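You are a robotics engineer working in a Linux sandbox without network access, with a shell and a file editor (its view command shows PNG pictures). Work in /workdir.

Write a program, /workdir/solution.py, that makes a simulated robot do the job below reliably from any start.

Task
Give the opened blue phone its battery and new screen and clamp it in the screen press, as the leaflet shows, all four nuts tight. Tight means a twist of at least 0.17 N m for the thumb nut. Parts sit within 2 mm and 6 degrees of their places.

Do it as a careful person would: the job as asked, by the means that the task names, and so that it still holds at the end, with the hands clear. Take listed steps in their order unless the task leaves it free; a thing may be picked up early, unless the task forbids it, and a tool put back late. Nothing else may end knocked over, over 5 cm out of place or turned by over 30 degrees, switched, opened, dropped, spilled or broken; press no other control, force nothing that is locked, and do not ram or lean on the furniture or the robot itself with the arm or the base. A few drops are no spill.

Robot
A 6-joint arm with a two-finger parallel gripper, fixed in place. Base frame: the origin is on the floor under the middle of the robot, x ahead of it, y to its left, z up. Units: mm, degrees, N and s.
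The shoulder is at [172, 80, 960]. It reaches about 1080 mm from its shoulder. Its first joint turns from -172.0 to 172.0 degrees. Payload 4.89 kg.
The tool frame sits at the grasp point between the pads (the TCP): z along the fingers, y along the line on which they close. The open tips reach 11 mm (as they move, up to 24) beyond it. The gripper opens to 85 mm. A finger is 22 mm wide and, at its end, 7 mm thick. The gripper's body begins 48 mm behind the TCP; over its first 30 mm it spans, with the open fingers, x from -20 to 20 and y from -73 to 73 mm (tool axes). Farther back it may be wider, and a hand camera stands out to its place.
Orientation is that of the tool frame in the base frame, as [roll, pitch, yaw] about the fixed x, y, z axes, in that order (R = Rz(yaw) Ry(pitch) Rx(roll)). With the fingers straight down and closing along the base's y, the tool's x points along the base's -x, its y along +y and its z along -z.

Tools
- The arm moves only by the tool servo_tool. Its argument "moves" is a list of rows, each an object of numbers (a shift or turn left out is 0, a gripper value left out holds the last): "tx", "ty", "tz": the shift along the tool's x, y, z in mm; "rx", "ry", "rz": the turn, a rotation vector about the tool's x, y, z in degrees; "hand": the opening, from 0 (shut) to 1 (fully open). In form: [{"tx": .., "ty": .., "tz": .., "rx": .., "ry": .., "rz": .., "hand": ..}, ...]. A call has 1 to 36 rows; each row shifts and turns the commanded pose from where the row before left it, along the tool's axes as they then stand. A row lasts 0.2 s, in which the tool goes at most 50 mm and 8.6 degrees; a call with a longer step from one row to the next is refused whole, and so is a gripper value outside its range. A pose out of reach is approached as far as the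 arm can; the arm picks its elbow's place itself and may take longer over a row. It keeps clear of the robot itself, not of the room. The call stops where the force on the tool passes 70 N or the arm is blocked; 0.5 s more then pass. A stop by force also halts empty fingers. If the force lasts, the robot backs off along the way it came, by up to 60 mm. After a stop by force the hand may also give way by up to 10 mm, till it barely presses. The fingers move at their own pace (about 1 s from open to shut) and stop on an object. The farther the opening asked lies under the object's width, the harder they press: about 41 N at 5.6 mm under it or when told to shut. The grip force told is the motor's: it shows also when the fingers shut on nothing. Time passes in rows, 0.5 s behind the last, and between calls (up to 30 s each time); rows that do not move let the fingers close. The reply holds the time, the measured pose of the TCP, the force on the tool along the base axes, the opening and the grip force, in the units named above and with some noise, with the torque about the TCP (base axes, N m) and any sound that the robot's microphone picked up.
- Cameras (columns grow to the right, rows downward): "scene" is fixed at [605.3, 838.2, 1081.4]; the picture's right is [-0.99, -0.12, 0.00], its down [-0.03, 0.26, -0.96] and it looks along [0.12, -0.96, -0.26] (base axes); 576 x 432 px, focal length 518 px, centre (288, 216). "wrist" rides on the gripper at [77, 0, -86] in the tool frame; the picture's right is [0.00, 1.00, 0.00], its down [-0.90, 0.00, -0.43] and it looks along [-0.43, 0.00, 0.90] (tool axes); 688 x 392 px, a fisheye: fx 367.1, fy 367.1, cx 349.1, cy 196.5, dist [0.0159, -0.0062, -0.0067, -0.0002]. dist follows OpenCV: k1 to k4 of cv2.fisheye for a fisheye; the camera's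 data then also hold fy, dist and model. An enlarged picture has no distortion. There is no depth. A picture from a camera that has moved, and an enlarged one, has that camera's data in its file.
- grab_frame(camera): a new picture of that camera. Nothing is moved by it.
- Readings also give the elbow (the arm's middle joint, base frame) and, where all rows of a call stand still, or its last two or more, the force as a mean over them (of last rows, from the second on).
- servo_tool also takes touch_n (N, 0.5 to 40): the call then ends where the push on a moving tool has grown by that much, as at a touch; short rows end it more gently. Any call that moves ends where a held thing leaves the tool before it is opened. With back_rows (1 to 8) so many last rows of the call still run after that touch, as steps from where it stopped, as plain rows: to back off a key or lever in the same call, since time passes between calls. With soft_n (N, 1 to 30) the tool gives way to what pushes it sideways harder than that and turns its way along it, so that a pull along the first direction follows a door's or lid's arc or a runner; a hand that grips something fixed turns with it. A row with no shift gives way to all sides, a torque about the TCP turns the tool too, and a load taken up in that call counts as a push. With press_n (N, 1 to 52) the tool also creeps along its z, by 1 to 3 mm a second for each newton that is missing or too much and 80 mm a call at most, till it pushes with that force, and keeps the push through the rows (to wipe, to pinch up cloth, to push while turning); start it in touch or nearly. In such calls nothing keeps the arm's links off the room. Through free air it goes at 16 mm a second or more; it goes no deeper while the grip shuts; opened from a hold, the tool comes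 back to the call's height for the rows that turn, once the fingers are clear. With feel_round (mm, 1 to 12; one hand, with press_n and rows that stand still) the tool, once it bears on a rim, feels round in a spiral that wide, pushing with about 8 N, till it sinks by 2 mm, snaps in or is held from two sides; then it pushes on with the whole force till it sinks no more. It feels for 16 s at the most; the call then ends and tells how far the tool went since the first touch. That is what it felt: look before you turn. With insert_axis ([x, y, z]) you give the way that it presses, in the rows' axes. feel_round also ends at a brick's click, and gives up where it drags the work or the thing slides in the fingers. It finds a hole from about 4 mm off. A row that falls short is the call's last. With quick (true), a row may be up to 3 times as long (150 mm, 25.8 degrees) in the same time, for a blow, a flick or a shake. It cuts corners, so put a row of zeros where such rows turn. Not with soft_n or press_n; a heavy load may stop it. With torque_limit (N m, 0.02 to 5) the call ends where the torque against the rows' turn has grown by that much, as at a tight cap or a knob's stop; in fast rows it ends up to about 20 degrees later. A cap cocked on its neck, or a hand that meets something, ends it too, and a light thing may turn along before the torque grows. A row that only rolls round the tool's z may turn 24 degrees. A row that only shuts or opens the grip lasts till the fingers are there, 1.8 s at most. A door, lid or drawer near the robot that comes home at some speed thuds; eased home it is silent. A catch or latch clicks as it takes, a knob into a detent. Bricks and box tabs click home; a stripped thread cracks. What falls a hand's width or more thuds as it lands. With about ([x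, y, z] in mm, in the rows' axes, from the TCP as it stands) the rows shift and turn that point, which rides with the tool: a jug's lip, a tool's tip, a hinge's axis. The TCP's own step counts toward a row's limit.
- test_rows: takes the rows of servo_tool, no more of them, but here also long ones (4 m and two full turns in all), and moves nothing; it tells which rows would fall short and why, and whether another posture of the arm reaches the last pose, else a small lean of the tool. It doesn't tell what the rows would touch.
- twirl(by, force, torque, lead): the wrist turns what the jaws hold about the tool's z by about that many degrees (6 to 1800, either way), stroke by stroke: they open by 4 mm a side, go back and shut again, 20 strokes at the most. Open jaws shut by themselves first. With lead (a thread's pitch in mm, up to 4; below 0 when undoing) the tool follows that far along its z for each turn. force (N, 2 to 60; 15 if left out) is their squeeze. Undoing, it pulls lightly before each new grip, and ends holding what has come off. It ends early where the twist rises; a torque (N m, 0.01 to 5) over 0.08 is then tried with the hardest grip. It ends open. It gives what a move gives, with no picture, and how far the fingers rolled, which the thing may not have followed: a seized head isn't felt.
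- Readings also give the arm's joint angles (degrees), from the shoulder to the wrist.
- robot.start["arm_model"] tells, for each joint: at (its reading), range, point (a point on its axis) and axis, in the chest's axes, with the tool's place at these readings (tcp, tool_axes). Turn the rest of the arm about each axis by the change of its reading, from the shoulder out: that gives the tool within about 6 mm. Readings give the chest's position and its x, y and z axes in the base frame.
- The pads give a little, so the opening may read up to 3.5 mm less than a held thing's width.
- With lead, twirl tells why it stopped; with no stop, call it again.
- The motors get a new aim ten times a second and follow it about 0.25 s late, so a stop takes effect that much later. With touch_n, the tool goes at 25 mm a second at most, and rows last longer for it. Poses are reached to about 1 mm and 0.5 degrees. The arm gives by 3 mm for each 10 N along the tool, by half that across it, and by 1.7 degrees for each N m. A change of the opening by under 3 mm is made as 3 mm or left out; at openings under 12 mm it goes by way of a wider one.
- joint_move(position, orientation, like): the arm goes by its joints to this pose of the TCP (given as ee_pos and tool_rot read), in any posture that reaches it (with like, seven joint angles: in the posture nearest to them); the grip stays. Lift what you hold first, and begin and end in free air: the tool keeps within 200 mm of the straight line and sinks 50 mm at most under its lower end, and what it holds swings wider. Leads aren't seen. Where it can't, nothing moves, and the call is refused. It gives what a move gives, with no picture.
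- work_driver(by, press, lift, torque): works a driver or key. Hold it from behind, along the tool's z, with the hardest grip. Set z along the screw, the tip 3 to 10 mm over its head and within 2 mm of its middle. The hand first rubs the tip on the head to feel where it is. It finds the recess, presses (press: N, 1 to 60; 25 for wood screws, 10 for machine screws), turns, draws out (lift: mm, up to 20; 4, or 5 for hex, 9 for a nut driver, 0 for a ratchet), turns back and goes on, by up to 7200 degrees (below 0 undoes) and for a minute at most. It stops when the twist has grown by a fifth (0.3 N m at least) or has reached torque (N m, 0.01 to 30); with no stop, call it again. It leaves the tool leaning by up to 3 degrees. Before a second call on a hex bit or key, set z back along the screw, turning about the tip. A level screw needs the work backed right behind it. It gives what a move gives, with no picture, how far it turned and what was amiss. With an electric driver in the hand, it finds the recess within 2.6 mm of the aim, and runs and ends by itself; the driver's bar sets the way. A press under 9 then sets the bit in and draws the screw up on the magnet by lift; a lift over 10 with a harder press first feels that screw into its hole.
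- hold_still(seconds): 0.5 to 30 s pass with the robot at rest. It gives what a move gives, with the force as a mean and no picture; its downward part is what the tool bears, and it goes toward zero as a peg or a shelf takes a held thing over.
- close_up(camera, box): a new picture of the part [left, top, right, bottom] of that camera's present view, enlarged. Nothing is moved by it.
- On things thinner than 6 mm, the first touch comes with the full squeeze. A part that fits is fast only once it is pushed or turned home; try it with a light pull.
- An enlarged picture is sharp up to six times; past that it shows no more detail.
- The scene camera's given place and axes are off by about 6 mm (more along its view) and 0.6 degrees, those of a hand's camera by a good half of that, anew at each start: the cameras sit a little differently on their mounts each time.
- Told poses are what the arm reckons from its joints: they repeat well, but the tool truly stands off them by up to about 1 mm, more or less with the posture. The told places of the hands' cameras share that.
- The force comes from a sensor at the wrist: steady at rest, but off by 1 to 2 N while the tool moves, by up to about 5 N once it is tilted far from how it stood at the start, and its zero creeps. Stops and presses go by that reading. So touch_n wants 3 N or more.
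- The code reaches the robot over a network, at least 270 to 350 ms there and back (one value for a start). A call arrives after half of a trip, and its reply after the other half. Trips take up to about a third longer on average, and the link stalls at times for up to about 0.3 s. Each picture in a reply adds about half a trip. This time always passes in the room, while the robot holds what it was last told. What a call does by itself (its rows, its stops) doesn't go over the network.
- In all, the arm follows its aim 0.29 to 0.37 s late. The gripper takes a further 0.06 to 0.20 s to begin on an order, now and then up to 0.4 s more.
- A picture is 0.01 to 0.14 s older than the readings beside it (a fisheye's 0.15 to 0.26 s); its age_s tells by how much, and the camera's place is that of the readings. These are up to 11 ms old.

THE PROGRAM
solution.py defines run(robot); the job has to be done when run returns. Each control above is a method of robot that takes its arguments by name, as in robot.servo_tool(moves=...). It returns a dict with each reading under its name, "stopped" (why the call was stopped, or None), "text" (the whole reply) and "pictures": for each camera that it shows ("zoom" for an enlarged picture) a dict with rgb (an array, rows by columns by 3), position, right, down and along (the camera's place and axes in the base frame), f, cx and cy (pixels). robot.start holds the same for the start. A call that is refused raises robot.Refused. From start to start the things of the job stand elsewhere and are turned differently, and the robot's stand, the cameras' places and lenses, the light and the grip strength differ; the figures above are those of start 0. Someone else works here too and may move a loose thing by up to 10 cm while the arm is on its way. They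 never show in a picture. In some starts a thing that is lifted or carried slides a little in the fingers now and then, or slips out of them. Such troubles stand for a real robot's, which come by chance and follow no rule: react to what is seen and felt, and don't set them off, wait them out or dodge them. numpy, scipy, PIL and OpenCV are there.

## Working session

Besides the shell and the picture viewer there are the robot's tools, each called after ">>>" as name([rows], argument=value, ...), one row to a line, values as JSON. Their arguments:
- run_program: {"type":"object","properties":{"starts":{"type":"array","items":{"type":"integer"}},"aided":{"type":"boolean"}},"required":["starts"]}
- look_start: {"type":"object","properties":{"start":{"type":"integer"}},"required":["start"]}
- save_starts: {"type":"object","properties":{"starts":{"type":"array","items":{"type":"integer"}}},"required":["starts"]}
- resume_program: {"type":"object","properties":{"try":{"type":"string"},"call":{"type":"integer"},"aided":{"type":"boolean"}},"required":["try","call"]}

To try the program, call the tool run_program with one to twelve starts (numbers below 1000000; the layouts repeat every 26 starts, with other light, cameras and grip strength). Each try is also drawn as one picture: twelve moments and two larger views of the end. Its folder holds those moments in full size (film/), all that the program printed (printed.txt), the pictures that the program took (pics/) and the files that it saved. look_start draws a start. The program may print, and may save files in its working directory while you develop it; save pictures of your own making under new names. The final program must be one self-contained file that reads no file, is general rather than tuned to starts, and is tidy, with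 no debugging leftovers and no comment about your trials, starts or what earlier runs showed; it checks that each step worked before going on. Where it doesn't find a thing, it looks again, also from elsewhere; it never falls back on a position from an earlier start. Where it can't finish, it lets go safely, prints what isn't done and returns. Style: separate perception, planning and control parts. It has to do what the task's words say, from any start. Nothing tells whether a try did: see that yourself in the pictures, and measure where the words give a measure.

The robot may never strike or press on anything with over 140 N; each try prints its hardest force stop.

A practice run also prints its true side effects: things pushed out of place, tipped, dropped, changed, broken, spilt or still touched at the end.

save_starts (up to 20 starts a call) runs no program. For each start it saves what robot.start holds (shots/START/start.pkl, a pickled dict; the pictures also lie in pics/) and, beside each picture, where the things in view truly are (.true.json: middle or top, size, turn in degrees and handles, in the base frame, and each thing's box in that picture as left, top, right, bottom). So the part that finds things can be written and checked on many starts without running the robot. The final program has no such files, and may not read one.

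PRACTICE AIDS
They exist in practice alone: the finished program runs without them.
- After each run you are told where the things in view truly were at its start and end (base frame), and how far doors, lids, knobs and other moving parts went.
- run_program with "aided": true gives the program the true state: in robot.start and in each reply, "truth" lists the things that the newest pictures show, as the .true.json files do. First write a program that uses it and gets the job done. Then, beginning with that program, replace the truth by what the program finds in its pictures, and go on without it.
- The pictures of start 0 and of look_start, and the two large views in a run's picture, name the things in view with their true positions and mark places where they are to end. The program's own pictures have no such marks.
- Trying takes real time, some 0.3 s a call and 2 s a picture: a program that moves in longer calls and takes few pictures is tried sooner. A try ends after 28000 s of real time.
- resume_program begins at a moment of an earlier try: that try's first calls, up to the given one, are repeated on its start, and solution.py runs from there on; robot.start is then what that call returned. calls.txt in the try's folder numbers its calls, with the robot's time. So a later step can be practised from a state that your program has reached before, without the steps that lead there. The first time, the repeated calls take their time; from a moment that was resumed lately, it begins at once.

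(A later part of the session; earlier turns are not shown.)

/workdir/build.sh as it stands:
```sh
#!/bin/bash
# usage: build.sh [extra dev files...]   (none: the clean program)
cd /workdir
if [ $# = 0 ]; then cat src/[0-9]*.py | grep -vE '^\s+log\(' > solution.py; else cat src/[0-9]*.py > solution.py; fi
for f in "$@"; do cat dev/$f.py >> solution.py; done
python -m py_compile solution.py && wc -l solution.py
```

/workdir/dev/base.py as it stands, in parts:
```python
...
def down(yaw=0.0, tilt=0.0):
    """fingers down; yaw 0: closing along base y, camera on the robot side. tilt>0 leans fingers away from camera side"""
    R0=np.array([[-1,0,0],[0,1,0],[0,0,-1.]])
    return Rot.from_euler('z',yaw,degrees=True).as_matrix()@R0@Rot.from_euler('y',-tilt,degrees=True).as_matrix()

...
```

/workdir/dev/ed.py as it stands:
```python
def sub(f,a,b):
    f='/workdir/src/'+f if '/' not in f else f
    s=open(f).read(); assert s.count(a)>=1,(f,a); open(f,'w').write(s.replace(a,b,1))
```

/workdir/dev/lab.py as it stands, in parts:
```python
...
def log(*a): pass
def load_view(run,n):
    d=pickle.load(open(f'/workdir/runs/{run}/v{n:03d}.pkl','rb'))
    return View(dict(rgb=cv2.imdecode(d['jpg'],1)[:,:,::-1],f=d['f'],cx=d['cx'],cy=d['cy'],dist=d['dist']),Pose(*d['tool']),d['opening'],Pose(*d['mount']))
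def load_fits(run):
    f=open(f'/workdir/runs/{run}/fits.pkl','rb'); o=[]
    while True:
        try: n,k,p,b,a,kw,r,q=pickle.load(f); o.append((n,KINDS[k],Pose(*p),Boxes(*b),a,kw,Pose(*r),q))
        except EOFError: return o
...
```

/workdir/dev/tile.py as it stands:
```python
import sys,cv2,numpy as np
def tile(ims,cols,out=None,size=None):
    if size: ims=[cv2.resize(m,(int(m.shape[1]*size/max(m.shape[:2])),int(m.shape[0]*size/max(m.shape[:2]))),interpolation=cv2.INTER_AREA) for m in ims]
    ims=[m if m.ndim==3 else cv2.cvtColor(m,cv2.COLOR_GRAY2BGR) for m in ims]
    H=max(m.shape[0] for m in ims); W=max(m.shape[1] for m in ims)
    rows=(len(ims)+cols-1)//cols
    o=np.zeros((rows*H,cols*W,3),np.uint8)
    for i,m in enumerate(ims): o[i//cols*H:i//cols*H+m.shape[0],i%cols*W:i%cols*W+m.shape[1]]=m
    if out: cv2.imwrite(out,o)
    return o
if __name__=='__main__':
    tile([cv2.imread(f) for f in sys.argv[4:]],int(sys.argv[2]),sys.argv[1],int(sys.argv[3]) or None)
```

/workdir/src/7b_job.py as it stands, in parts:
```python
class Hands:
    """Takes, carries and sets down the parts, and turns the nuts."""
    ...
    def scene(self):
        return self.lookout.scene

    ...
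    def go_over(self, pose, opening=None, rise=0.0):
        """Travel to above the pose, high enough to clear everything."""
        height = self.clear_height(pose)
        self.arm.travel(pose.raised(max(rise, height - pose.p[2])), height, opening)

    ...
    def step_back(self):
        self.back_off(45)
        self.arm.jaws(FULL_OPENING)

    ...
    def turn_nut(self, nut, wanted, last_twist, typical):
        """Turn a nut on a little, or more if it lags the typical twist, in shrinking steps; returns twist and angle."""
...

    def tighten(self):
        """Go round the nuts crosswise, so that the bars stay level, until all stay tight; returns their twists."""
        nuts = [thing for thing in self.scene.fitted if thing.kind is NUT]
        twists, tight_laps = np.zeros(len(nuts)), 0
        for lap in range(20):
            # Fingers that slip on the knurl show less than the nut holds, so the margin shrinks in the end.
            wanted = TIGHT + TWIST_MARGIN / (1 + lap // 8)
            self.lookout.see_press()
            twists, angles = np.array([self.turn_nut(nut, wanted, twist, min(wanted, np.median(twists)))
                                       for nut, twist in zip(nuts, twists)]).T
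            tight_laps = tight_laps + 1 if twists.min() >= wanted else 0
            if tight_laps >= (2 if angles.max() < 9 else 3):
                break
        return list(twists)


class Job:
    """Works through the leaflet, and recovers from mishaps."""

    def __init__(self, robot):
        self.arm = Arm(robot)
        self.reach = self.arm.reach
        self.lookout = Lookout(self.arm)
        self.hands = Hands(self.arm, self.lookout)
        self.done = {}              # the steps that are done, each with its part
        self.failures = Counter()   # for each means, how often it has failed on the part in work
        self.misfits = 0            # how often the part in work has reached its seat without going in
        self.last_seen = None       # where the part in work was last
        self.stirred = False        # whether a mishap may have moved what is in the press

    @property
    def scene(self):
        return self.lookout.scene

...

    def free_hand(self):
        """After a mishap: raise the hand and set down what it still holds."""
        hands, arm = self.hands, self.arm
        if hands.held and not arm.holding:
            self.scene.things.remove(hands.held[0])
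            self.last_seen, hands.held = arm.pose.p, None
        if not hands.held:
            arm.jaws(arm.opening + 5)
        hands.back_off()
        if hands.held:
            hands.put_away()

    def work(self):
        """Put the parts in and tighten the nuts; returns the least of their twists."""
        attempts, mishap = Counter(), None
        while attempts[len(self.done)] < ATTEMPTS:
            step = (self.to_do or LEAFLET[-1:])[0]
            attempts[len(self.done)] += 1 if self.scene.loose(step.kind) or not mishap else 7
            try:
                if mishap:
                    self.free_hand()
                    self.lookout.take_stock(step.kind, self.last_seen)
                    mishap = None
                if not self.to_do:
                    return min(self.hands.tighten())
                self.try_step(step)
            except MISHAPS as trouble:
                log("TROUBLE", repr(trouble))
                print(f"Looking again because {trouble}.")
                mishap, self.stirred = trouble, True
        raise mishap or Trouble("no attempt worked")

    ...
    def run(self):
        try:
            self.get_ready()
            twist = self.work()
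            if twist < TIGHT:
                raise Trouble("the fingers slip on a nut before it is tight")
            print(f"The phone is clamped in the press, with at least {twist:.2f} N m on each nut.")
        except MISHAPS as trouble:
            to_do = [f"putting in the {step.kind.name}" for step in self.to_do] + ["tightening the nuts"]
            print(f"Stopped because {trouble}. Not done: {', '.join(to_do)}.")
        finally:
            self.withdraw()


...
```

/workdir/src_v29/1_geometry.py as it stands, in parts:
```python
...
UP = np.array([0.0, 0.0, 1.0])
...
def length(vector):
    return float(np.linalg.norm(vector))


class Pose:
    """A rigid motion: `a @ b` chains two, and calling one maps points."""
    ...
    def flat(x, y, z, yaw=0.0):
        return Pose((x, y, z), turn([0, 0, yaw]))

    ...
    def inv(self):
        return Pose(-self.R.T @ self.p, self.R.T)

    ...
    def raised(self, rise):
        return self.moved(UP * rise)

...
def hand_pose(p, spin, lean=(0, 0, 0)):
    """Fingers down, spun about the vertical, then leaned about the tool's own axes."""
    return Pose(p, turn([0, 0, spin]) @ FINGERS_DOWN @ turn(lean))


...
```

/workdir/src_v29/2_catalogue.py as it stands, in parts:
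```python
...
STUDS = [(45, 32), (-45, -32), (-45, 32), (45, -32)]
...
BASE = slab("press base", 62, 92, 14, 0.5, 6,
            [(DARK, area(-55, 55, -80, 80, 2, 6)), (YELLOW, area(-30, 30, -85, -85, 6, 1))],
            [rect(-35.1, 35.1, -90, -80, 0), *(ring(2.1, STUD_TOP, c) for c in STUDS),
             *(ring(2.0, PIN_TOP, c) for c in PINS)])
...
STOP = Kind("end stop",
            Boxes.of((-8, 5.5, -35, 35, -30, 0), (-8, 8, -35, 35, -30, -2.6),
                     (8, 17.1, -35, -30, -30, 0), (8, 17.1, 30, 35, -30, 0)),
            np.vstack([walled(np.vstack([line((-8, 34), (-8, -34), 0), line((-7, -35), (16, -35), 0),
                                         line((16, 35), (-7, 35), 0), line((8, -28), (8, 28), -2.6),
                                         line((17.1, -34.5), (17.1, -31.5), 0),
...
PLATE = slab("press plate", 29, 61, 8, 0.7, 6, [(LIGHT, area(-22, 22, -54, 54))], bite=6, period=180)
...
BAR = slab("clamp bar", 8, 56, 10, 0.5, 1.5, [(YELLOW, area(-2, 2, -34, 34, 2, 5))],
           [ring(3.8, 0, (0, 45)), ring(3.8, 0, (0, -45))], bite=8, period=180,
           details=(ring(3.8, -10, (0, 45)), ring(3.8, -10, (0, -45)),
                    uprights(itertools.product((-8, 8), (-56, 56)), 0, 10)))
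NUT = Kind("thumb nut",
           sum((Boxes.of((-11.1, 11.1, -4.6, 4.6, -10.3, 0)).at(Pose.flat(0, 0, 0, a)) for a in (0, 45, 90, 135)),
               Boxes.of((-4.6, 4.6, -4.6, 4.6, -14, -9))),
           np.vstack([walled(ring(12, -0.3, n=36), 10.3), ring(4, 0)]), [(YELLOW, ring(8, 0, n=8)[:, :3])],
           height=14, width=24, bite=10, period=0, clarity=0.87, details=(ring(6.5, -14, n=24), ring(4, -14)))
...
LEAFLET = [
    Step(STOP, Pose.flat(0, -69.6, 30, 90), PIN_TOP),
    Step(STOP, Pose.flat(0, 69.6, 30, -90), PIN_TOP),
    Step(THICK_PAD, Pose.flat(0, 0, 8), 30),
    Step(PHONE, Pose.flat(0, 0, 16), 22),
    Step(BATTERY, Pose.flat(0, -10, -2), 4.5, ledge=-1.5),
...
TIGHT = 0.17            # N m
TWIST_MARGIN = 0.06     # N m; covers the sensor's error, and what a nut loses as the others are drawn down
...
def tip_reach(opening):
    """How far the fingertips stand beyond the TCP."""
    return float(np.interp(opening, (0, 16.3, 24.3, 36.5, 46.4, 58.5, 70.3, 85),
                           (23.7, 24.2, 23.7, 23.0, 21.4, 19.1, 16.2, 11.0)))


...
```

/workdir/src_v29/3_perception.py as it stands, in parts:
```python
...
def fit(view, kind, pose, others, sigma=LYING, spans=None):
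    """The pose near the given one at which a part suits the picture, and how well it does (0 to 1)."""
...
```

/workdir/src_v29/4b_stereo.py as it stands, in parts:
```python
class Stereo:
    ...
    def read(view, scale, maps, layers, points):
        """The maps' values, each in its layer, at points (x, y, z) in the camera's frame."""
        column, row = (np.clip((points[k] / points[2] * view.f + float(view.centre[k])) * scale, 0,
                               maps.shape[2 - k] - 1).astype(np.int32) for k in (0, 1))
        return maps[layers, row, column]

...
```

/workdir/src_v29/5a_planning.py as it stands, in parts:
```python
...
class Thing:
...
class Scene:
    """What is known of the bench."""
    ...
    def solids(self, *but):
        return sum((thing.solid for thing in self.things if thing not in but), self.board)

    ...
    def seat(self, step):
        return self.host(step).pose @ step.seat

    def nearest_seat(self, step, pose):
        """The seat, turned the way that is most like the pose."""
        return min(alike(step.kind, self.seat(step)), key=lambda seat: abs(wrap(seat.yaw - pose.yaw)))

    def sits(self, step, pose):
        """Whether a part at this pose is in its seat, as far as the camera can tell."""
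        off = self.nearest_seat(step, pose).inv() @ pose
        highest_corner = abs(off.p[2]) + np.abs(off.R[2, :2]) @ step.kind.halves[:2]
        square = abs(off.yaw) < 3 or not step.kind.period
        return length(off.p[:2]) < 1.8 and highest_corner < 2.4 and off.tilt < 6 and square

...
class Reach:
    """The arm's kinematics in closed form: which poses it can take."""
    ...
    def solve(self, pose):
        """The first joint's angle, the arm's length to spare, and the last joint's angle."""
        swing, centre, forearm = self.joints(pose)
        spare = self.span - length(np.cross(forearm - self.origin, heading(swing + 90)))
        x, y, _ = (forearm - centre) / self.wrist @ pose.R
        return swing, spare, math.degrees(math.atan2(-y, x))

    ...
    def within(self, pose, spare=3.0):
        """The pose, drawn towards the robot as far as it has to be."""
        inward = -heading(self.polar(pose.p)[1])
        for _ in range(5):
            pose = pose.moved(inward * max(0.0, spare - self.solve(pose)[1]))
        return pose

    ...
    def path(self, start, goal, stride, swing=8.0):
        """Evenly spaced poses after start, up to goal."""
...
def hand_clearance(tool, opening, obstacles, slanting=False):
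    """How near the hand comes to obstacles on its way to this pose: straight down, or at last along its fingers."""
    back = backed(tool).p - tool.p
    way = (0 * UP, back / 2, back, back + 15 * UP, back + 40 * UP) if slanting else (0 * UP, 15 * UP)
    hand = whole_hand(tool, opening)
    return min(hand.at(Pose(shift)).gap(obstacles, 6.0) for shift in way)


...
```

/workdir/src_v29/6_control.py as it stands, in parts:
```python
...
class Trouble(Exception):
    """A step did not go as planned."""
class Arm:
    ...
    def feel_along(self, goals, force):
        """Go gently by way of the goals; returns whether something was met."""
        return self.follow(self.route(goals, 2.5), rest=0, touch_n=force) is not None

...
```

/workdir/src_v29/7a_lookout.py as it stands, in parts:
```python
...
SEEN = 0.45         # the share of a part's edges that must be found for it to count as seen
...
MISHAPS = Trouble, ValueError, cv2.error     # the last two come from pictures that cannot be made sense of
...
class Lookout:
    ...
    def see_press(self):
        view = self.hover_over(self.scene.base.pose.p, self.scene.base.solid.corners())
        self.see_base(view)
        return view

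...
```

```bash
cd /workdir && grep -n "def hand_pose" -A14 src/1_geometry.py; sed -n 175,300p src/5a_planning.py; cat dev/ed.py; sed -n 1,30p src/1_geometry.py
```

```text
89:def hand_pose(p, spin, lean=(0, 0, 0)):
90-    """Fingers down, spun about the vertical, then leaned about the tool's own axes."""
91-    return Pose(p, turn([0, 0, spin]) @ FINGERS_DOWN @ turn(lean))
92-
93-
94-def lean_for(down):
95-    """The hand's lean at which this direction of the tool frame points straight down."""
96-    axis = np.cross(down, UP)
97-    return axis * math.degrees(math.atan2(length(axis), down[2])) / max(length(axis), 1e-12)
98-
99-
100-def spin_and_lean(pose):
101-    """The inverse of hand_pose."""
102-    lean = lean_for(pose.R.T @ -UP)
103-    return Pose(R=pose.R @ turn(-lean) @ FINGERS_DOWN).yaw, lean


@dataclass
class Grasp:
    tool: Pose       # in the part's frame
    width: float
    bite: float
    cost: float
    slack: float = 8.0      # how much wider than the part the fingers come down
    aside: float = 0.0      # how far off centre they come down, along the closing line
    skew: float = 0.0       # how far off square they come down, where the last joint can turn no further
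    awkward: bool = False   # the part may swing in the fingers

    def arrival(self, pose):
        """The hand's pose before it shuts on a part at this pose."""
        return pose @ Pose.flat(0, 0, 0, self.skew) @ self.tool @ Pose((0, self.aside, 0))

    @property
    def opening(self):
        return self.width + self.slack + 0.45 * abs(self.skew)


def grasps(kind, leans, offsets=(0.0,)):
    """The ways to take a part: from either end, leaning about the closing line, deep or by its top edges."""
    ways = [(spin, kind.width, kind.bite, 0.0) for spin in ((90, -90) if kind.period else range(0, 360, 15))]
    if kind is STOP:
        ways += [(spin, 70.0, kind.bite, 8.0) for spin in (0, 180)]
    elif kind.height == 8:
        ways += [(spin, kind.width, 3.0, 25.0) for spin in (90, -90)]
    for (spin, width, bite, cost), lean, offset in itertools.product(ways, leans, offsets):
        tool = hand_pose(offset * heading(spin), spin, (0, lean, 0))
        depth = tips_of(tool, width) + bite + (0.5 if lean else 0.0)
        cost += abs(lean) + abs(offset) / 3 + 1.5 * max(0, -lean - 12)     # a backward lean lowers the camera
        yield Grasp(Pose(tool.p - tool.R[:, 2] * tip_reach(width) * [1, 1, 0] - UP * depth, tool.R), width, bite, cost)


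def whole_hand(tool, opening):
    return (hand_solid(opening) + CAMERA_BODY.grown(5)).at(tool)


def backed(tool):
    return tool.moved(-APPROACH * tool.R[:, 2])


def hand_clearance(tool, opening, obstacles, slanting=False):
    """How near the hand comes to obstacles on its way to this pose: straight down, or at last along its fingers."""
    back = backed(tool).p - tool.p
    way = (0 * UP, back / 2, back, back + 15 * UP, back + 40 * UP) if slanting else (0 * UP, 15 * UP)
    hand = whole_hand(tool, opening)
    return min(hand.at(Pose(shift)).gap(obstacles, 6.0) for shift in way)


def roomiest(grasp, pose, obstacles, slanting=False):
    """The grasp with the opening and the side step that suit the neighbours, and its clearance."""
    options = []
    for slack, aside in ((8, 0), (6, 0), (6, 1.5), (6, -1.5), (4, 0), (4, 0.8), (4, -0.8)):
        trial = replace(grasp, slack=slack, aside=aside)
        room = hand_clearance(trial.arrival(pose), trial.opening, obstacles, slanting)
        options.append((trial, min(room, slack / 2 - abs(aside))))
        if room >= 4:
            break
    return max(options, key=lambda option: option[1])


def alike(kind, pose):
    """The poses that cannot be told from this one."""
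    return [pose @ Pose.flat(0, 0, 0, yaw) for yaw in np.arange(0, 360, kind.period or 30)]


def tips_of(tool, opening):
    """The height of the lowest point of the fingertips."""
    return tool([0, 0, tip_reach(opening)])[2] - 8.0 * abs(tool.R[2, 0])


def letting_go(scene, step, tool, width):
    """The hand's pose for a seat; over a seat in the phone it has to stay higher, and the part falls the rest."""
    if step.ledge is None:
        return tool
    return tool.raised(max(0.0, scene.host(step).pose.p[2] + step.ledge + 0.5 - tips_of(tool, width)))


def can_deliver(scene, reach, thing, end, width, margin=0.0):
    """Whether the hand can come down to this pose and open there; a negative margin forgives small errors."""
    obstacles = scene.solids(thing).grown([margin, margin, min(margin, 0.0)]) + scene.floor
    return (reach.allows(end, 3.5 + margin) and reach.allows(end.raised(25), 1.5 + margin)
            and hand_clearance(end, width + 4, obstacles) > 0)


def plan_transfer(scene, reach, thing, origin, goals, choices, step=None):
    """The best grasp among the choices, and the goal, for taking a thing to one of the goals; or None."""
    options = []
    for grasp in choices:
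        roll = reach.solve(origin @ grasp.tool)[2]
        if thing.kind.period == 360 and grasp.bite > 2.5:       # askew, the fingers would ride up on a shallower bite
            grasp = replace(grasp, skew=math.copysign(max(0.0, abs(roll) - reach.ROLL_LIMIT + 1), roll))
        start = grasp.arrival(origin)
        if reach.allows(start, 6.0) and reach.allows(start.raised(25)):
            grasp, room = roomiest(grasp, origin, scene.solids(thing) + scene.floor)
            cost = grasp.cost + 12 * max(0.0, 2.5 - room) ** 2 + abs(roll) / 60 + 3 * abs(grasp.skew)
            if room > -1:
                options += [(cost + extra + risk + abs(reach.solve(goal @ grasp.tool)[2]) / 60, grasp, goal, margin)
                            for goal, extra in goals for margin, risk in ((2.0, 0), (0.5, 10))]
    for _, grasp, goal, margin in sorted(options, key=lambda option: option[0]):
        end = letting_go(scene, step, goal @ grasp.tool, grasp.width) if step else goal @ grasp.tool
        if can_deliver(scene, reach, thing, end, grasp.width, margin):
            return grasp, goal
    return None


def plan_fitting(scene, reach, thing, step, origin=None):
    """A grasp that takes the thing straight to its seat; leaning only if the seat is too far for an upright hand."""
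    kind, seat = thing.kind, scene.seat(step)
    offsets = (0, -12, 12) if kind.width > 50 else (0, -5, 5, -15, 15) if kind is BATTERY else (0,)
    upright = reach.solve(hand_pose(seat.p + UP * 40, 0))[1] > 3
    choices = grasps(kind, (0,) if upright or kind is NUT else range(-16, 17, 4), offsets)
    goals = [(pose, 0.0) for pose in alike(kind, seat)]
    return plan_transfer(scene, reach, thing, origin or thing.pose, goals, choices, step)


def plan_parking(scene, reach, thing, step):
    """A grasp, leaning if need be, that takes the thing to a free place within easy reach."""
    offsets = (0, -22, 22) if thing.kind.period and thing.kind is not STOP else (0,)
    choices = grasps(thing.kind, range(-40, 41, 4), offsets)
    places = (place for place in itertools.islice(parking_places(scene, reach, thing), 150)
              if (way := plan_fitting(scene, reach, thing, step, place[0])) and not way[0].skew)
    return plan_transfer(scene, reach, thing, thing.pose, list(itertools.islice(places, 12)), choices)
def sub(f,a,b):
    f='/workdir/src/'+f if '/' not in f else f
    s=open(f).read(); assert s.count(a)>=1,(f,a); open(f,'w').write(s.replace(a,b,1))
"""Give the opened phone its battery and screen and clamp it in the screen press.

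Sections: geometry, catalogue (the shapes of the parts and of the hand), perception,
planning, control, and the job itself.  Units are mm, degrees and N.
"""
import itertools
import math
from collections import Counter
from contextlib import suppress
from dataclasses import dataclass, replace
from functools import cached_property

import cv2
import numpy as np
from scipy.ndimage import maximum_filter
from scipy.spatial.transform import Rotation

# ======================================================================================
# Geometry
# ======================================================================================

UP = np.array([0.0, 0.0, 1.0])
FINGERS_DOWN = np.diag([-1.0, 1.0, -1.0])


def turn(rotvec):
    return Rotation.from_rotvec(np.radians(rotvec)).as_matrix()


def turn_of(matrix):
```

```bash
cd /workdir && cat > /tmp/s.py <<'E'
exec(open('/workdir/dev/lab.py').read())
def check(run,n,basepose,v=None):
    v=v or load_view(run,n); sc=Scene(basepose)
    for step in LEAFLET: sc.things.append(Thing(step.kind, sc.seat(step), True))
    o=[]
    for k in (0,1,7,8,9,10,11,12,13):
        t=sc.things[1+k]; pp,qq=fit(v,t.kind,t.pose.raised(5),sc.solids(t),(.7,.7,4,1.5,1.5,1),(1.2,1.2,7,0,0,0)); d=t.pose.inv()@pp
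        o.append(f'{length(d.p[:2]):.1f}/{d.p[2]:.1f}/{qq/t.kind.clarity:.2f}{"" if sc.sits(LEAFLET[k],pp) else "!!"}')
    print(run,n,*o)
t0=time.time()
for run in sorted(os.listdir('/workdir/runs')):
    f=f'/workdir/runs/{run}/log.txt'
    if run[:3] in('024','028','036') and os.path.exists(f) and '] turned' in open(f).read():
        F=[x for x in load_fits(run) if x[1] is BASE]
        for x in (F[::2] if run[:3]=='036' else F[-2:]): check(run,x[0],x[6])
print(time.time()-t0)
E
python /tmp/s.py
```

```text
024_start32 120 0.8/0.2/0.88 0.2/-0.4/1.00 0.7/0.8/1.09 1.2/-0.1/1.08 0.8/-0.2/1.06 0.3/1.2/1.02 0.0/0.4/0.93 0.1/0.1/1.02 0.7/1.5/0.99
024_start32 121 0.8/0.1/0.87 0.3/-0.4/1.00 0.8/0.7/1.09 1.2/-0.2/1.09 0.7/0.2/1.06 0.3/1.3/1.03 0.5/-0.1/0.91 0.8/1.9/1.00 0.2/0.8/0.98
024_start33 122 0.2/-1.0/0.99 0.4/-0.2/1.02 1.0/0.2/1.07 0.7/-0.2/1.07 0.6/-0.4/1.09 0.5/1.0/0.97 0.1/0.6/1.06 0.3/-0.0/1.01 0.0/0.3/1.06
024_start33 123 0.3/-0.9/0.98 0.3/0.3/1.02 1.0/0.3/1.07 0.9/0.0/1.07 0.6/-0.2/1.09 0.5/1.1/0.97 0.4/1.3/1.03 0.0/0.5/1.00 0.1/0.8/1.03
024_start34 105 0.3/0.1/1.04 0.6/-0.2/1.06 0.6/0.2/1.07 0.8/1.2/1.09 0.9/0.3/1.09 0.6/1.2/0.97 0.2/0.9/1.06 0.5/1.2/1.00 0.4/1.4/1.05
024_start34 106 0.4/0.0/1.04 0.4/0.2/1.06 0.5/0.4/1.07 0.7/1.3/1.09 0.8/0.2/1.09 0.3/0.9/0.99 0.5/1.6/1.06 0.3/0.9/1.00 0.5/1.5/1.05
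024_start37 104 0.4/0.3/0.92 0.6/-0.3/1.04 0.6/0.2/1.05 0.5/0.7/1.07 0.6/-0.2/1.08 0.1/0.7/0.92 0.2/1.6/1.04 0.2/1.1/1.00 0.1/0.6/1.07
024_start37 105 0.3/-0.7/0.98 0.3/0.2/1.02 0.5/0.2/1.05 0.4/0.5/1.07 0.6/-0.2/1.08 0.1/0.7/0.98 0.1/1.1/1.04 0.4/1.2/0.98 0.1/0.6/1.06
024_start40 102 0.8/-0.8/0.99 0.1/0.2/1.04 1.2/0.2/1.05 0.6/0.5/1.07 1.1/-0.0/1.08 0.4/0.2/0.93 0.4/1.7/1.03 0.1/0.7/0.98 0.1/0.5/1.04
024_start40 103 0.8/-0.7/0.99 0.1/0.2/1.04 1.2/0.2/1.05 0.9/0.7/1.08 1.0/0.1/1.09 0.2/0.5/0.94 0.1/0.9/1.02 0.1/0.7/0.94 0.1/0.5/1.04
024_start43 89 0.4/0.4/1.00 0.0/0.2/1.03 0.6/0.5/1.06 0.8/0.1/1.08 0.5/-0.0/1.06 0.1/0.1/1.02 0.6/1.3/0.94 0.4/1.7/1.00 0.2/0.7/1.01
024_start43 90 0.4/0.4/1.00 0.1/0.2/1.03 0.6/0.6/1.07 0.8/0.1/1.08 0.9/0.5/1.07 0.1/0.2/1.02 1.0/1.9/0.94 0.1/0.6/1.03 0.2/0.7/1.01
024_start47 127 0.6/-0.2/0.96 0.3/0.0/0.92 0.6/0.7/1.06 0.7/0.1/1.02 0.9/-0.6/1.05 0.4/-0.1/0.83 0.2/1.0/0.99 0.2/0.6/0.95 0.1/0.3/0.97
024_start47 128 0.6/-0.1/0.97 0.4/0.3/0.93 0.6/0.8/1.06 0.4/0.7/1.01 0.9/-0.3/1.06 0.4/0.9/0.86 0.3/1.3/1.00 0.6/-0.4/0.88 0.3/0.8/0.98
024_start48 131 0.1/-0.3/1.00 0.6/-0.5/0.93 0.4/0.8/1.07 0.5/-0.5/1.02 1.0/-0.7/1.07 0.9/-0.6/0.80 0.2/0.4/0.96 0.1/0.5/0.98 0.2/0.6/1.01
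024_start48 132 0.1/-0.2/1.00 0.4/0.1/0.92 0.5/0.6/1.02 0.5/-1.0/1.03 0.9/-0.4/1.06 0.3/0.4/0.84 0.2/0.5/1.00 0.4/1.0/0.95 0.2/0.7/1.01
028_start52 88 0.7/-0.6/1.00 0.0/0.3/1.01 1.0/0.1/1.04 0.5/0.5/1.08 0.7/0.1/1.08 0.2/0.3/0.91 0.4/1.3/1.03 0.6/1.4/1.00 0.4/1.7/1.03
028_start52 89 0.7/-0.7/1.00 0.0/0.2/1.01 0.5/0.2/1.03 0.4/0.6/1.08 0.6/-0.1/1.08 0.9/-0.6/0.89 0.1/0.5/1.05 0.0/0.5/0.98 0.4/1.5/1.03
028_start53 93 0.1/-0.4/0.95 0.4/-0.4/0.95 0.4/1.0/1.07 0.3/-0.6/1.02 0.5/-0.8/1.04 0.3/0.2/0.87 0.3/1.4/1.00 0.2/0.6/0.90 0.2/0.5/1.00
028_start53 94 0.3/-0.6/0.95 0.4/-0.4/0.93 0.4/0.9/1.07 0.2/-0.6/1.03 0.3/-0.8/1.04 0.2/0.4/0.90 0.4/1.7/0.98 0.3/-0.0/0.88 0.5/1.1/0.95
028_start54 104 0.2/0.7/0.91 0.2/0.3/1.00 0.6/0.6/1.07 0.4/-0.2/1.06 0.6/-0.6/1.08 0.6/-0.2/0.91 0.2/1.1/1.04 0.1/0.4/0.97 0.1/0.5/1.06
028_start54 105 0.2/0.6/0.93 0.3/0.4/0.99 0.7/0.6/1.07 0.3/-0.2/1.06 0.6/-0.4/1.09 0.5/-0.1/0.90 0.1/0.3/1.04 0.4/-0.0/0.96 0.1/0.5/1.05
028_start55 104 0.4/0.3/0.93 0.6/-0.2/1.00 0.7/0.5/1.07 0.8/0.5/1.05 0.6/-0.3/1.09 1.1/-0.8/0.88 0.3/0.8/1.06 0.7/1.2/0.99 0.2/0.8/1.06
028_start55 105 0.2/-0.1/0.96 0.5/-0.1/1.01 0.6/0.4/1.07 0.6/-0.2/1.05 0.6/-0.3/1.09 0.3/0.6/0.90 0.3/1.0/1.04 0.2/0.7/1.01 0.1/0.6/1.06
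028_start56 120 0.7/0.5/0.94 0.5/0.1/1.02 0.4/0.9/1.04 0.8/-0.8/1.06 0.9/-1.0/1.02 0.9/0.6/1.00 0.4/-0.3/0.81 1.1/1.5/1.02 0.4/0.4/0.92
028_start56 121 0.7/0.6/0.94 0.4/0.1/1.02 0.4/0.9/1.03 0.8/-0.6/1.07 0.3/-1.9/0.98 1.0/1.1/1.00 0.7/0.6/0.84 1.1/1.7/0.99 0.7/0.8/0.90
028_start57 93 0.5/-1.1/0.98 0.2/-0.1/1.05 0.8/-0.0/1.05 1.0/0.4/1.07 0.9/-0.1/1.09 1.0/-0.7/0.91 0.2/0.6/1.06 0.3/0.8/0.99 0.3/0.1/1.05
028_start57 94 0.2/0.2/0.88 0.4/-0.3/1.05 0.8/-0.1/1.05 0.9/-0.1/1.07 0.9/-0.2/1.09 0.2/0.7/0.97 0.3/1.0/1.05 0.2/0.5/0.98 0.2/1.0/1.05
028_start58 134 0.1/0.3/1.02 0.2/-0.2/1.01 0.4/0.6/1.06 0.8/0.2/1.08 0.4/0.5/1.07 0.1/1.2/1.03 0.2/0.5/0.94 0.1/0.9/1.00 0.0/0.7/0.98
028_start58 135 0.1/0.3/1.02 0.2/-0.3/1.02 0.4/0.5/1.06 0.7/-0.1/1.08 0.4/0.3/1.07 0.2/1.1/1.03 0.8/1.5/0.91 0.1/0.5/1.01 0.4/1.1/0.97
028_start59 146 0.3/-0.6/0.98 0.2/0.2/0.93 0.8/0.6/1.07 0.6/-0.3/1.05 0.6/-0.2/1.09 0.2/0.8/0.90 0.5/1.8/1.02 0.2/0.7/0.98 0.2/0.8/1.03
028_start59 147 0.3/-0.7/0.98 0.1/0.2/0.94 0.8/0.5/1.07 0.7/-0.3/1.04 0.9/-0.3/1.09 0.2/0.3/0.91 0.1/0.0/1.02 0.3/0.7/0.95 0.1/0.5/1.02
028_start60 138 0.3/-0.5/0.96 0.3/0.0/1.01 0.8/0.2/1.04 0.5/1.0/1.06 1.0/-0.4/1.09 0.6/1.2/0.96 0.1/0.4/1.03 0.1/0.4/0.90 0.1/0.7/1.04
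028_start60 139 0.2/-0.8/0.96 0.3/0.2/1.01 0.2/0.5/1.05 0.9/0.3/1.07 1.1/-0.3/1.09 0.4/1.1/0.96 0.1/0.7/1.02 0.3/0.4/0.87 0.4/1.6/1.03
028_start61 96 0.5/-0.4/1.00 1.5/0.3/0.78 0.9/0.9/0.97 1.2/-1.1/0.87 0.5/-0.2/1.06 0.3/0.7/0.99 0.4/1.2/1.01 0.4/1.5/0.82 0.5/-0.0/0.96
028_start61 97 0.5/-0.5/1.00 1.2/0.6/0.78 0.8/0.9/0.96 0.9/-0.9/0.82 0.5/-0.2/1.06 0.1/0.5/1.00 0.6/1.8/1.02 0.5/2.0/0.86 0.5/-0.1/0.93
028_start62 105 0.1/-0.5/1.02 0.4/0.2/1.04 0.7/0.1/1.06 0.4/0.0/1.06 0.5/-0.0/1.09 0.2/0.7/0.94 0.3/1.2/1.07 0.0/0.5/0.99 0.3/0.9/1.05
028_start62 106 0.1/-0.5/1.00 0.3/0.3/1.05 0.8/0.1/1.06 0.6/-0.0/1.07 0.3/-0.2/1.09 0.1/0.6/0.94 0.3/1.2/1.06 0.1/0.7/0.97 0.6/1.5/1.02
028_start63 124 0.4/0.1/0.99 0.2/0.2/1.02 1.1/0.4/1.08 0.2/-0.2/1.06 0.4/-0.7/1.09 0.7/1.2/0.95 0.4/1.4/1.03 0.1/0.5/0.97 0.3/1.0/1.03
028_start63 125 0.4/0.1/1.00 0.1/0.1/1.01 1.1/0.4/1.07 0.2/-0.2/1.06 0.4/-0.5/1.08 0.1/0.4/0.93 0.3/1.2/1.04 0.1/0.3/0.93 0.1/0.4/1.02
036_start91 1 0.8/0.3/0.87 0.6/0.5/0.85 0.6/0.5/1.07 0.4/-0.5/1.08 0.6/-0.2/1.06 0.1/0.4/1.05 0.2/0.6/0.87 0.4/1.2/0.99 0.4/1.1/0.93
036_start91 3 1.1/2.6/0.78!! 1.1/9.9/0.95!! 0.2/0.5/1.06 0.7/-0.5/1.08 0.5/-0.2/1.06 0.2/0.5/1.02 0.1/0.5/0.87 0.3/1.0/1.02 0.6/-0.0/0.93
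036_start91 5 1.4/1.1/0.79 1.3/9.6/0.90!! 0.3/0.5/1.06 0.7/-0.4/1.08 0.2/-0.8/1.05 0.4/0.9/1.02 0.5/1.1/0.89 0.4/1.2/1.04 0.5/1.3/0.97
036_start91 7 1.5/2.8/0.80!! 1.2/9.2/0.91!! 0.5/0.5/1.06 0.7/-0.4/1.07 0.4/-0.7/1.05 0.3/0.9/1.04 0.2/0.8/0.91 0.5/1.6/1.04 0.1/0.7/0.96
036_start91 9 1.4/6.4/0.67!! 2.1/8.5/0.88!! 0.7/0.5/1.06 0.9/-0.4/1.08 0.2/-0.7/1.06 0.2/0.4/1.05 0.8/1.6/0.88 0.5/1.7/1.04 0.4/0.3/0.97
036_start91 11 1.4/7.0/0.68!! 0.9/8.3/0.56!! 0.4/0.7/1.06 0.8/-0.5/1.07 0.8/0.3/1.07 0.3/0.6/1.06 0.6/1.3/0.91 0.5/1.3/1.03 0.2/0.6/0.93
036_start91 13 1.2/5.3/0.59!! 2.2/8.6/0.87!! 0.8/0.5/1.05 0.9/-0.6/1.08 0.5/-0.2/1.06 0.2/0.5/1.04 0.5/1.1/0.92 0.4/1.1/1.01 0.1/0.7/0.94
036_start91 15 1.3/2.2/0.72 2.0/8.8/0.87!! 0.5/0.5/1.06 0.8/-0.3/1.08 0.7/0.2/1.07 0.3/1.1/1.05 0.6/1.4/0.91 0.4/1.6/1.01 1.0/2.1/0.92
036_start91 17 0.7/3.5/0.69!! 1.3/8.3/0.54!! 0.5/0.7/1.06 0.6/-0.4/1.07 0.8/-0.0/1.05 0.5/0.5/1.04 0.5/0.8/0.92 0.6/1.0/1.01 0.5/-0.1/0.93
036_start91 19 1.2/3.3/0.71!! 2.1/8.5/0.86!! 0.6/0.4/1.06 0.9/-0.6/1.08 0.6/-0.2/1.07 0.1/0.2/1.03 0.2/0.6/0.91 0.5/1.4/1.02 0.0/0.6/0.95
036_start91 21 1.5/2.6/0.74!! 1.8/10.2/0.52!! 0.6/0.8/1.06 0.7/-0.3/1.08 0.7/-0.2/1.05 0.5/0.6/1.04 0.4/0.6/0.90 0.7/1.3/1.01 0.6/1.2/0.96
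036_start91 23 0.7/3.5/0.70!! 2.0/9.9/0.60!! 0.6/0.7/1.06 0.3/-0.4/1.07 0.6/-0.3/1.05 0.5/0.7/1.05 0.4/0.8/0.89 0.6/1.2/0.97 0.7/1.3/0.93
25.722447156906128
```

```bash
cd /workdir && python - <<'E'
import sys; sys.path.insert(0,'dev')
from ed import sub
s=open('src/7b_job.py').read()
a=s.index('    def tighten(self):'); b=s.index('class Job:')
s=s[:a]+'''    def press_down(self, stop):
        """Push an end stop home on its pins with the shut fingertips."""
        on_top = pressing_pose(self.reach, stop)
        self.go_over(on_top, 0)
        self.arm.feel_along([on_top.raised(-8)], 20)
        log("pressed", on_top.inv() @ self.arm.pose, self.arm.force)
        self.step_back()


'''+s[b:]
open('src/7b_job.py','w').write(s)
sub('7b_job.py','''        self.stirred = False        # whether a mishap may have moved what is in the press
''','''        self.stirred = False        # whether a mishap may have moved what is in the press
        self.twists = np.zeros(len(STUDS))      # what each nut took when it was last turned
''')
sub('7b_job.py','''    def free_hand(self):''','''    def strays(self, *kinds):
        """Look at the press; returns the steps whose parts, of these kinds, have left their seats."""
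        view = self.lookout.see_press()
        return [step for step, thing in self.done.items()
                if step.kind in kinds and not self.lookout.stays_seated(view, thing, step)]

    def tighten(self):
        """Go round the nuts crosswise, so that the bars stay level, until all stay tight and the stops stay down."""
        nuts = [self.done[step] for step in LEAFLET if step.kind is NUT]
        tight_laps = 0
        self.lookout.see_press()
        for lap in range(20):
            # Fingers that slip on the knurl show less than the nut holds, so the margin shrinks in the end.
            wanted = TIGHT + TWIST_MARGIN / (1 + lap // 8)
            typical = min(wanted, np.median(self.twists))
            self.twists, angles = np.array([self.hands.turn_nut(nut, wanted, twist, typical)
                                            for nut, twist in zip(nuts, self.twists)]).T
            risen = self.strays(STOP)
            for step in risen:
                self.hands.press_down(self.done[step])
            tight_laps = tight_laps + 1 if self.twists.min() >= wanted and not risen else 0
            if tight_laps >= (2 if angles.max() < 9 else 3):
                return

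    def review(self):
        """Check the finished press: all that still shows is in its seat, and the nuts are tight."""
        for step in self.strays(STOP, PLATE, BAR, NUT):
            del self.done[step]
        if self.to_do:
            raise Trouble("a part has left its seat")
        if self.twists.min() < TIGHT:
            raise Trouble("the fingers slip on a nut before it is tight")

    def free_hand(self):''')
sub('7b_job.py','''        """Put the parts in and tighten the nuts; returns the least of their twists."""''','''        """Put the parts in and tighten the nuts."""''')
sub('7b_job.py','''                    return min(self.hands.tighten())''','''                    return self.tighten()''')
sub('7b_job.py','''            twist = self.work()
            if twist < TIGHT:
                raise Trouble("the fingers slip on a nut before it is tight")
            print(f"The phone is clamped in the press, with at least {twist:.2f} N m on each nut.")
        except MISHAPS as trouble:
            to_do = [f"putting in the {step.kind.name}" for step in self.to_do] + ["tightening the nuts"]
            print(f"Stopped because {trouble}. Not done: {', '.join(to_do)}.")
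''','''            self.work()
            self.review()
            print(f"The phone is clamped in the press, with at least {self.twists.min():.2f} N m on each nut.")
        except MISHAPS as trouble:
            to_do = [f"putting in the {step.kind.name}" for step in self.to_do]
            to_do += ["tightening the nuts"] if self.twists.min() < TIGHT else []
            print(f"Stopped because {trouble}. Not done: {', '.join(to_do) or 'the last check'}.")
''')
s=open('src/7a_lookout.py').read().rstrip('\n')+'''

    def stays_seated(self, view, thing, step):
        """Whether a part is still in its seat; an end stop is also sought higher up its pins."""
        seat, others = self.scene.nearest_seat(step, thing.pose), self.scene.solids(thing)
        if thing.kind is STOP:
            pose, quality = fit(view, STOP, seat.raised(5), others, (0.6, 0.6, 4, 1.5, 1.5, 1), (0, 0, 7, 0, 0, 0))
        else:
            pose, quality = fit(view, thing.kind, seat, others, (1, 1, 1.5, 1, 1, 1))
        log("stays", thing.kind.name, seat.inv() @ pose, quality)
        return quality >= SEEN and self.scene.sits(step, pose)
'''
open('src/7a_lookout.py','w').write(s)
E
tail -70 src/5a_planning.py; git -C /workdir status 2>/dev/null | head -2
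```

```text
def plan_parking(scene, reach, thing, step):
    """A grasp, leaning if need be, that takes the thing to a free place within easy reach."""
    offsets = (0, -22, 22) if thing.kind.period and thing.kind is not STOP else (0,)
    choices = grasps(thing.kind, range(-40, 41, 4), offsets)
    places = (place for place in itertools.islice(parking_places(scene, reach, thing), 150)
              if (way := plan_fitting(scene, reach, thing, step, place[0])) and not way[0].skew)
    return plan_transfer(scene, reach, thing, thing.pose, list(itertools.islice(places, 12)), choices)


def open_spots(scene, reach, near):
    """Points of the mat within easy reach and well inside the work area."""
    _, azimuth = reach.polar(near)
    spots = (reach.point(radius, azimuth + swing, scene.mat)
             for radius, swing in itertools.product(range(600, 890, 20), np.arange(-50, 50, 1.5)))
    return [spot for spot in spots if scene.inside(spot) > 25]


def search_grid(scene, near):
    """Points from which the whole work area is searched, the nearest first."""
    (x, y), size, angle = cv2.minAreaRect(scene.outline)
    steps = (np.linspace(-side / 2, side / 2, math.ceil(side / 160) + 1) for side in size)
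    points = Pose.flat(x, y, scene.mat, angle)([(*xy, 0) for xy in itertools.product(*steps)])
    return sorted((point for point in points if scene.inside(point) > -70), key=lambda point: length(point - near))


def has_room(scene, thing, pose):
    """Whether a part at this pose would be free for the fingers."""
    margin = [24, 12 if thing.kind.period and pose.level else 24, 24 * (not pose.level)]
    return thing.kind.solid.grown(margin).at(pose).gap(scene.solids(thing) + scene.taken, 1.0) > 0


def parking_places(scene, reach, thing):
    """Free poses on the mat within easy reach, among the other things, each with a cost."""
    _, azimuth = reach.polar(thing.pose.p)
    places = [(length(spot - thing.pose.p) / 15 + abs(twist) / 8,
               Pose.flat(*spot + UP * thing.kind.height, thing.pose.yaw + reach.polar(spot)[1] - azimuth + twist))
              for spot in open_spots(scene, reach, thing.pose.p)
              for twist in ((0, -35, 35, -70, 70) if thing.kind.period else (0,))]
    return ((pose, cost) for cost, pose in sorted(places, key=lambda place: place[0]) if has_room(scene, thing, pose))


def plan_hooking(scene, reach, thing):
    """A path for the shut fingertips that swings one end of a long, far thing towards the robot; or None."""
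    _, azimuth = reach.polar(thing.pose.p)
    if scene.on_press(thing) or reach.solve(hand_pose(thing.pose.p + UP * 40, 0))[1] > 20:
        return None
    half = np.abs(thing.kind.solid.corners()).max(0)
    outward = math.copysign(1, thing.pose.R[:, 0] @ heading(azimuth))
    others = scene.solids(thing)
    options = []
    for end, lean, spin in itertools.product((-1, 1), range(-16, 49, 4), (0, 170, 190)):
        R = hand_pose(UP, azimuth + spin, (0, lean, 0)).R
        for behind in range(4, 40):
            tips = thing.pose([outward * (half[0] + behind), end * 0.7 * half[1], -0.55 * thing.kind.height])
            start = Pose(tips + UP * 8.0 * abs(R[2, 0]) - R[:, 2] * tip_reach(0), R)
            if hand_clearance(start, 0, thing.solid) > 1.5:
                break
        if reach.allows(start, 6.0) and hand_clearance(start, 0, others + scene.floor) > 1:
            pivot = thing.pose([0, -end * 0.5 * half[1], 0])
            swings = [Pose(pivot) @ Pose.flat(0, 0, 0, end * outward * a) @ Pose(-pivot) for a in range(0, 71, 5)]
            path = [Pose(swing(start.p), R) for swing in swings]
            blocked = sum(thing.solid.at(swing).gap(others) < 2 or hand_clearance(pose, 0, others) < 2
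                          for swing, pose in zip(swings[::2], path[::2]))
            if all(reach.allows(pose) for pose in path):
                nearer = end * thing.pose.R[:, 1] @ heading(azimuth)
                options.append((abs(lean) + 15 * blocked + 60 * nearer, path, swings[-3] @ thing.pose))
    return min(options, key=lambda option: option[0])[1:] if options else None
```

```bash
cd /workdir && python - <<'E'
import sys; sys.path.insert(0,'dev')
from ed import sub
sub('5a_planning.py','''def open_spots(''','''def pressing_pose(reach, stop):
    """The hand's pose that sets the shut fingertips on top of an end stop, clear of the stack."""
    point = stop.pose((-3, 0, 0)) + UP * tip_reach(0)
    poses = [hand_pose(point, stop.pose.yaw + spin) for spin in (90, -90)]
    return reach.within(min(poses, key=lambda pose: abs(reach.solve(pose)[2])))


def open_spots(''')
E
cat > dev/watch2.py <<'E'

_strays = Job.strays
def _st(self, *kinds):
    r = _strays(self, *kinds); T = DBG.get('truth') or []
    log('LAP', self.twists, len(r), [(t['centre'], t['tilt']) for t in T if t['name'] == 'end stop'], self.scene.base.pose, time.strftime('%H:%M:%S'))
    DBG['laps'] = DBG.get('laps', 0) + 1
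    if DBG['laps'] > 7 and len(kinds) == 1: raise SystemError('enough')
    return r
Job.strays = _st
_pd = Hands.press_down
def _pd2(self, stop):
    _pd(self, stop); self.lookout.see_press(); T = DBG.get('truth') or []
    log('AFTER', [(t['centre'], t['tilt']) for t in T if t['name'] == 'end stop'])
Hands.press_down = _pd2
E
./build.sh debug press watch2 && python - <<'E'
exec(open('/workdir/dev/lab.py').read())
st=pickle.load(open('/workdir/shots/91/start.pkl','rb')); reach=Reach(st)
sc=Scene(Pose.flat(808.77,-215.3,756,66.7))
for step in LEAFLET: sc.things.append(Thing(step.kind, sc.seat(step), True))
for t in sc.things[1:3]:
    p=pressing_pose(reach,t); print(p, t.pose.inv()@p, reach.solve(p), hand_clearance(p,0,sc.solids(t)))
E
```

```text
2452 solution.py
<875.45 -244.02 809.70 r 150.4 99.0 yaw 66.70> <-3.00 -0.00 23.70 r 127.3 -127.3 yaw -90.00> (-25.719922642027463, 70.66904464433878, 87.5800773579726) 3.4999999999964997
<742.09 -186.58 809.70 r 150.4 99.0 yaw 66.70> <-3.00 -0.00 23.70 r 127.3 127.3 yaw 90.00> (-26.225311193973987, 215.5143527813459, 87.074688806026) 3.4999999999964997
```

>>> resume_program(try="034_start91", call=630, aided=true)

```text
start 91: the program ran to its end; ended at 2150 s after 410 calls; force stops 0; side effects: none; picture: runs/037_start91/film.png
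truly, at the start (base frame, mm): press base middle [808.0, -216.0, 775.0], turned 67.0 degrees; end stop middle [633.0, -201.0, 757.0], turned -35.0 degrees; end stop middle [631.0, -310.0, 757.0], turned -179.0 degrees; thick pad middle [831.0, -76.0, 746.0], turned -88.0 degrees; top pad middle [612.0, -95.0, 746.0], turned -91.0 degrees; opened phone middle [828.0, 10.0, 746.0], turned -93.0 degrees; flat battery middle [669.0, 136.0, 756.0], turned -95.0 degrees; new screen middle [661.0, 50.0, 755.0], turned -95.0 degrees; press plate middle [1017.0, 86.0, 746.0], turned 67.0 degrees; clamp bar middle [664.0, -463.0, 747.0], turned -79.0 degrees; clamp bar middle [876.0, -361.0, 747.0], turned -179.0 degrees; thumb nut middle [898.0, -489.0, 749.0], turned 112.0 degrees; thumb nut middle [780.0, -396.0, 749.0], turned 81.0 degrees; thumb nut middle [821.0, -531.0, 749.0], turned 151.0 degrees; thumb nut middle [602.0, -491.0, 749.0], turned -78.0 degrees; air nozzle middle [780.0, 400.0, 930.0], turned -90.0 degrees
truly, at the end (base frame, mm): press base middle [776.0, -218.0, 775.0], turned 57.0 degrees; end stop middle [897.0, -277.0, 757.0], turned -124.0 degrees; end stop middle [688.0, -160.0, 757.0], turned 57.0 degrees; thick pad middle [774.0, -215.0, 760.0], turned -132.0 degrees; top pad middle [777.0, -218.0, 777.0], turned -128.0 degrees; opened phone middle [777.0, -212.0, 768.0], turned 49.0 degrees; new screen middle [778.0, -213.0, 772.0], turned 50.0 degrees; press plate middle [778.0, -219.0, 785.0], turned 53.0 degrees; clamp bar middle [748.0, -201.0, 794.0], turned -123.0 degrees; clamp bar middle [802.0, -235.0, 794.0], turned 57.0 degrees; thumb nut middle [827.0, -197.0, 806.0], turned -25.0 degrees; thumb nut middle [778.0, -273.0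, 806.0], turned 56.0 degrees; thumb nut middle [725.0, -238.0, 806.0], turned -57.0 degrees; thumb nut middle [773.0, -163.0, 806.0], turned -84.0 degrees; leaflet middle [1075.0, -212.0, 875.0], turned -91.0 degrees; parts board middle [664.0, 88.0, 748.0], turned -95.0 degrees
CRASH        ~~~~~~~~~~~~^^
  File "solution.py", line 2263, in tighten
    risen = self.strays(STOP)
  File "solution.py", line 2445, in _st
    if DBG['laps'] > 7 and len(kinds) == 1: raise SystemError('enough')
                                            ^^^^^^^^^^^^^^^^^^^^^^^^^^^
SystemError: enough
```

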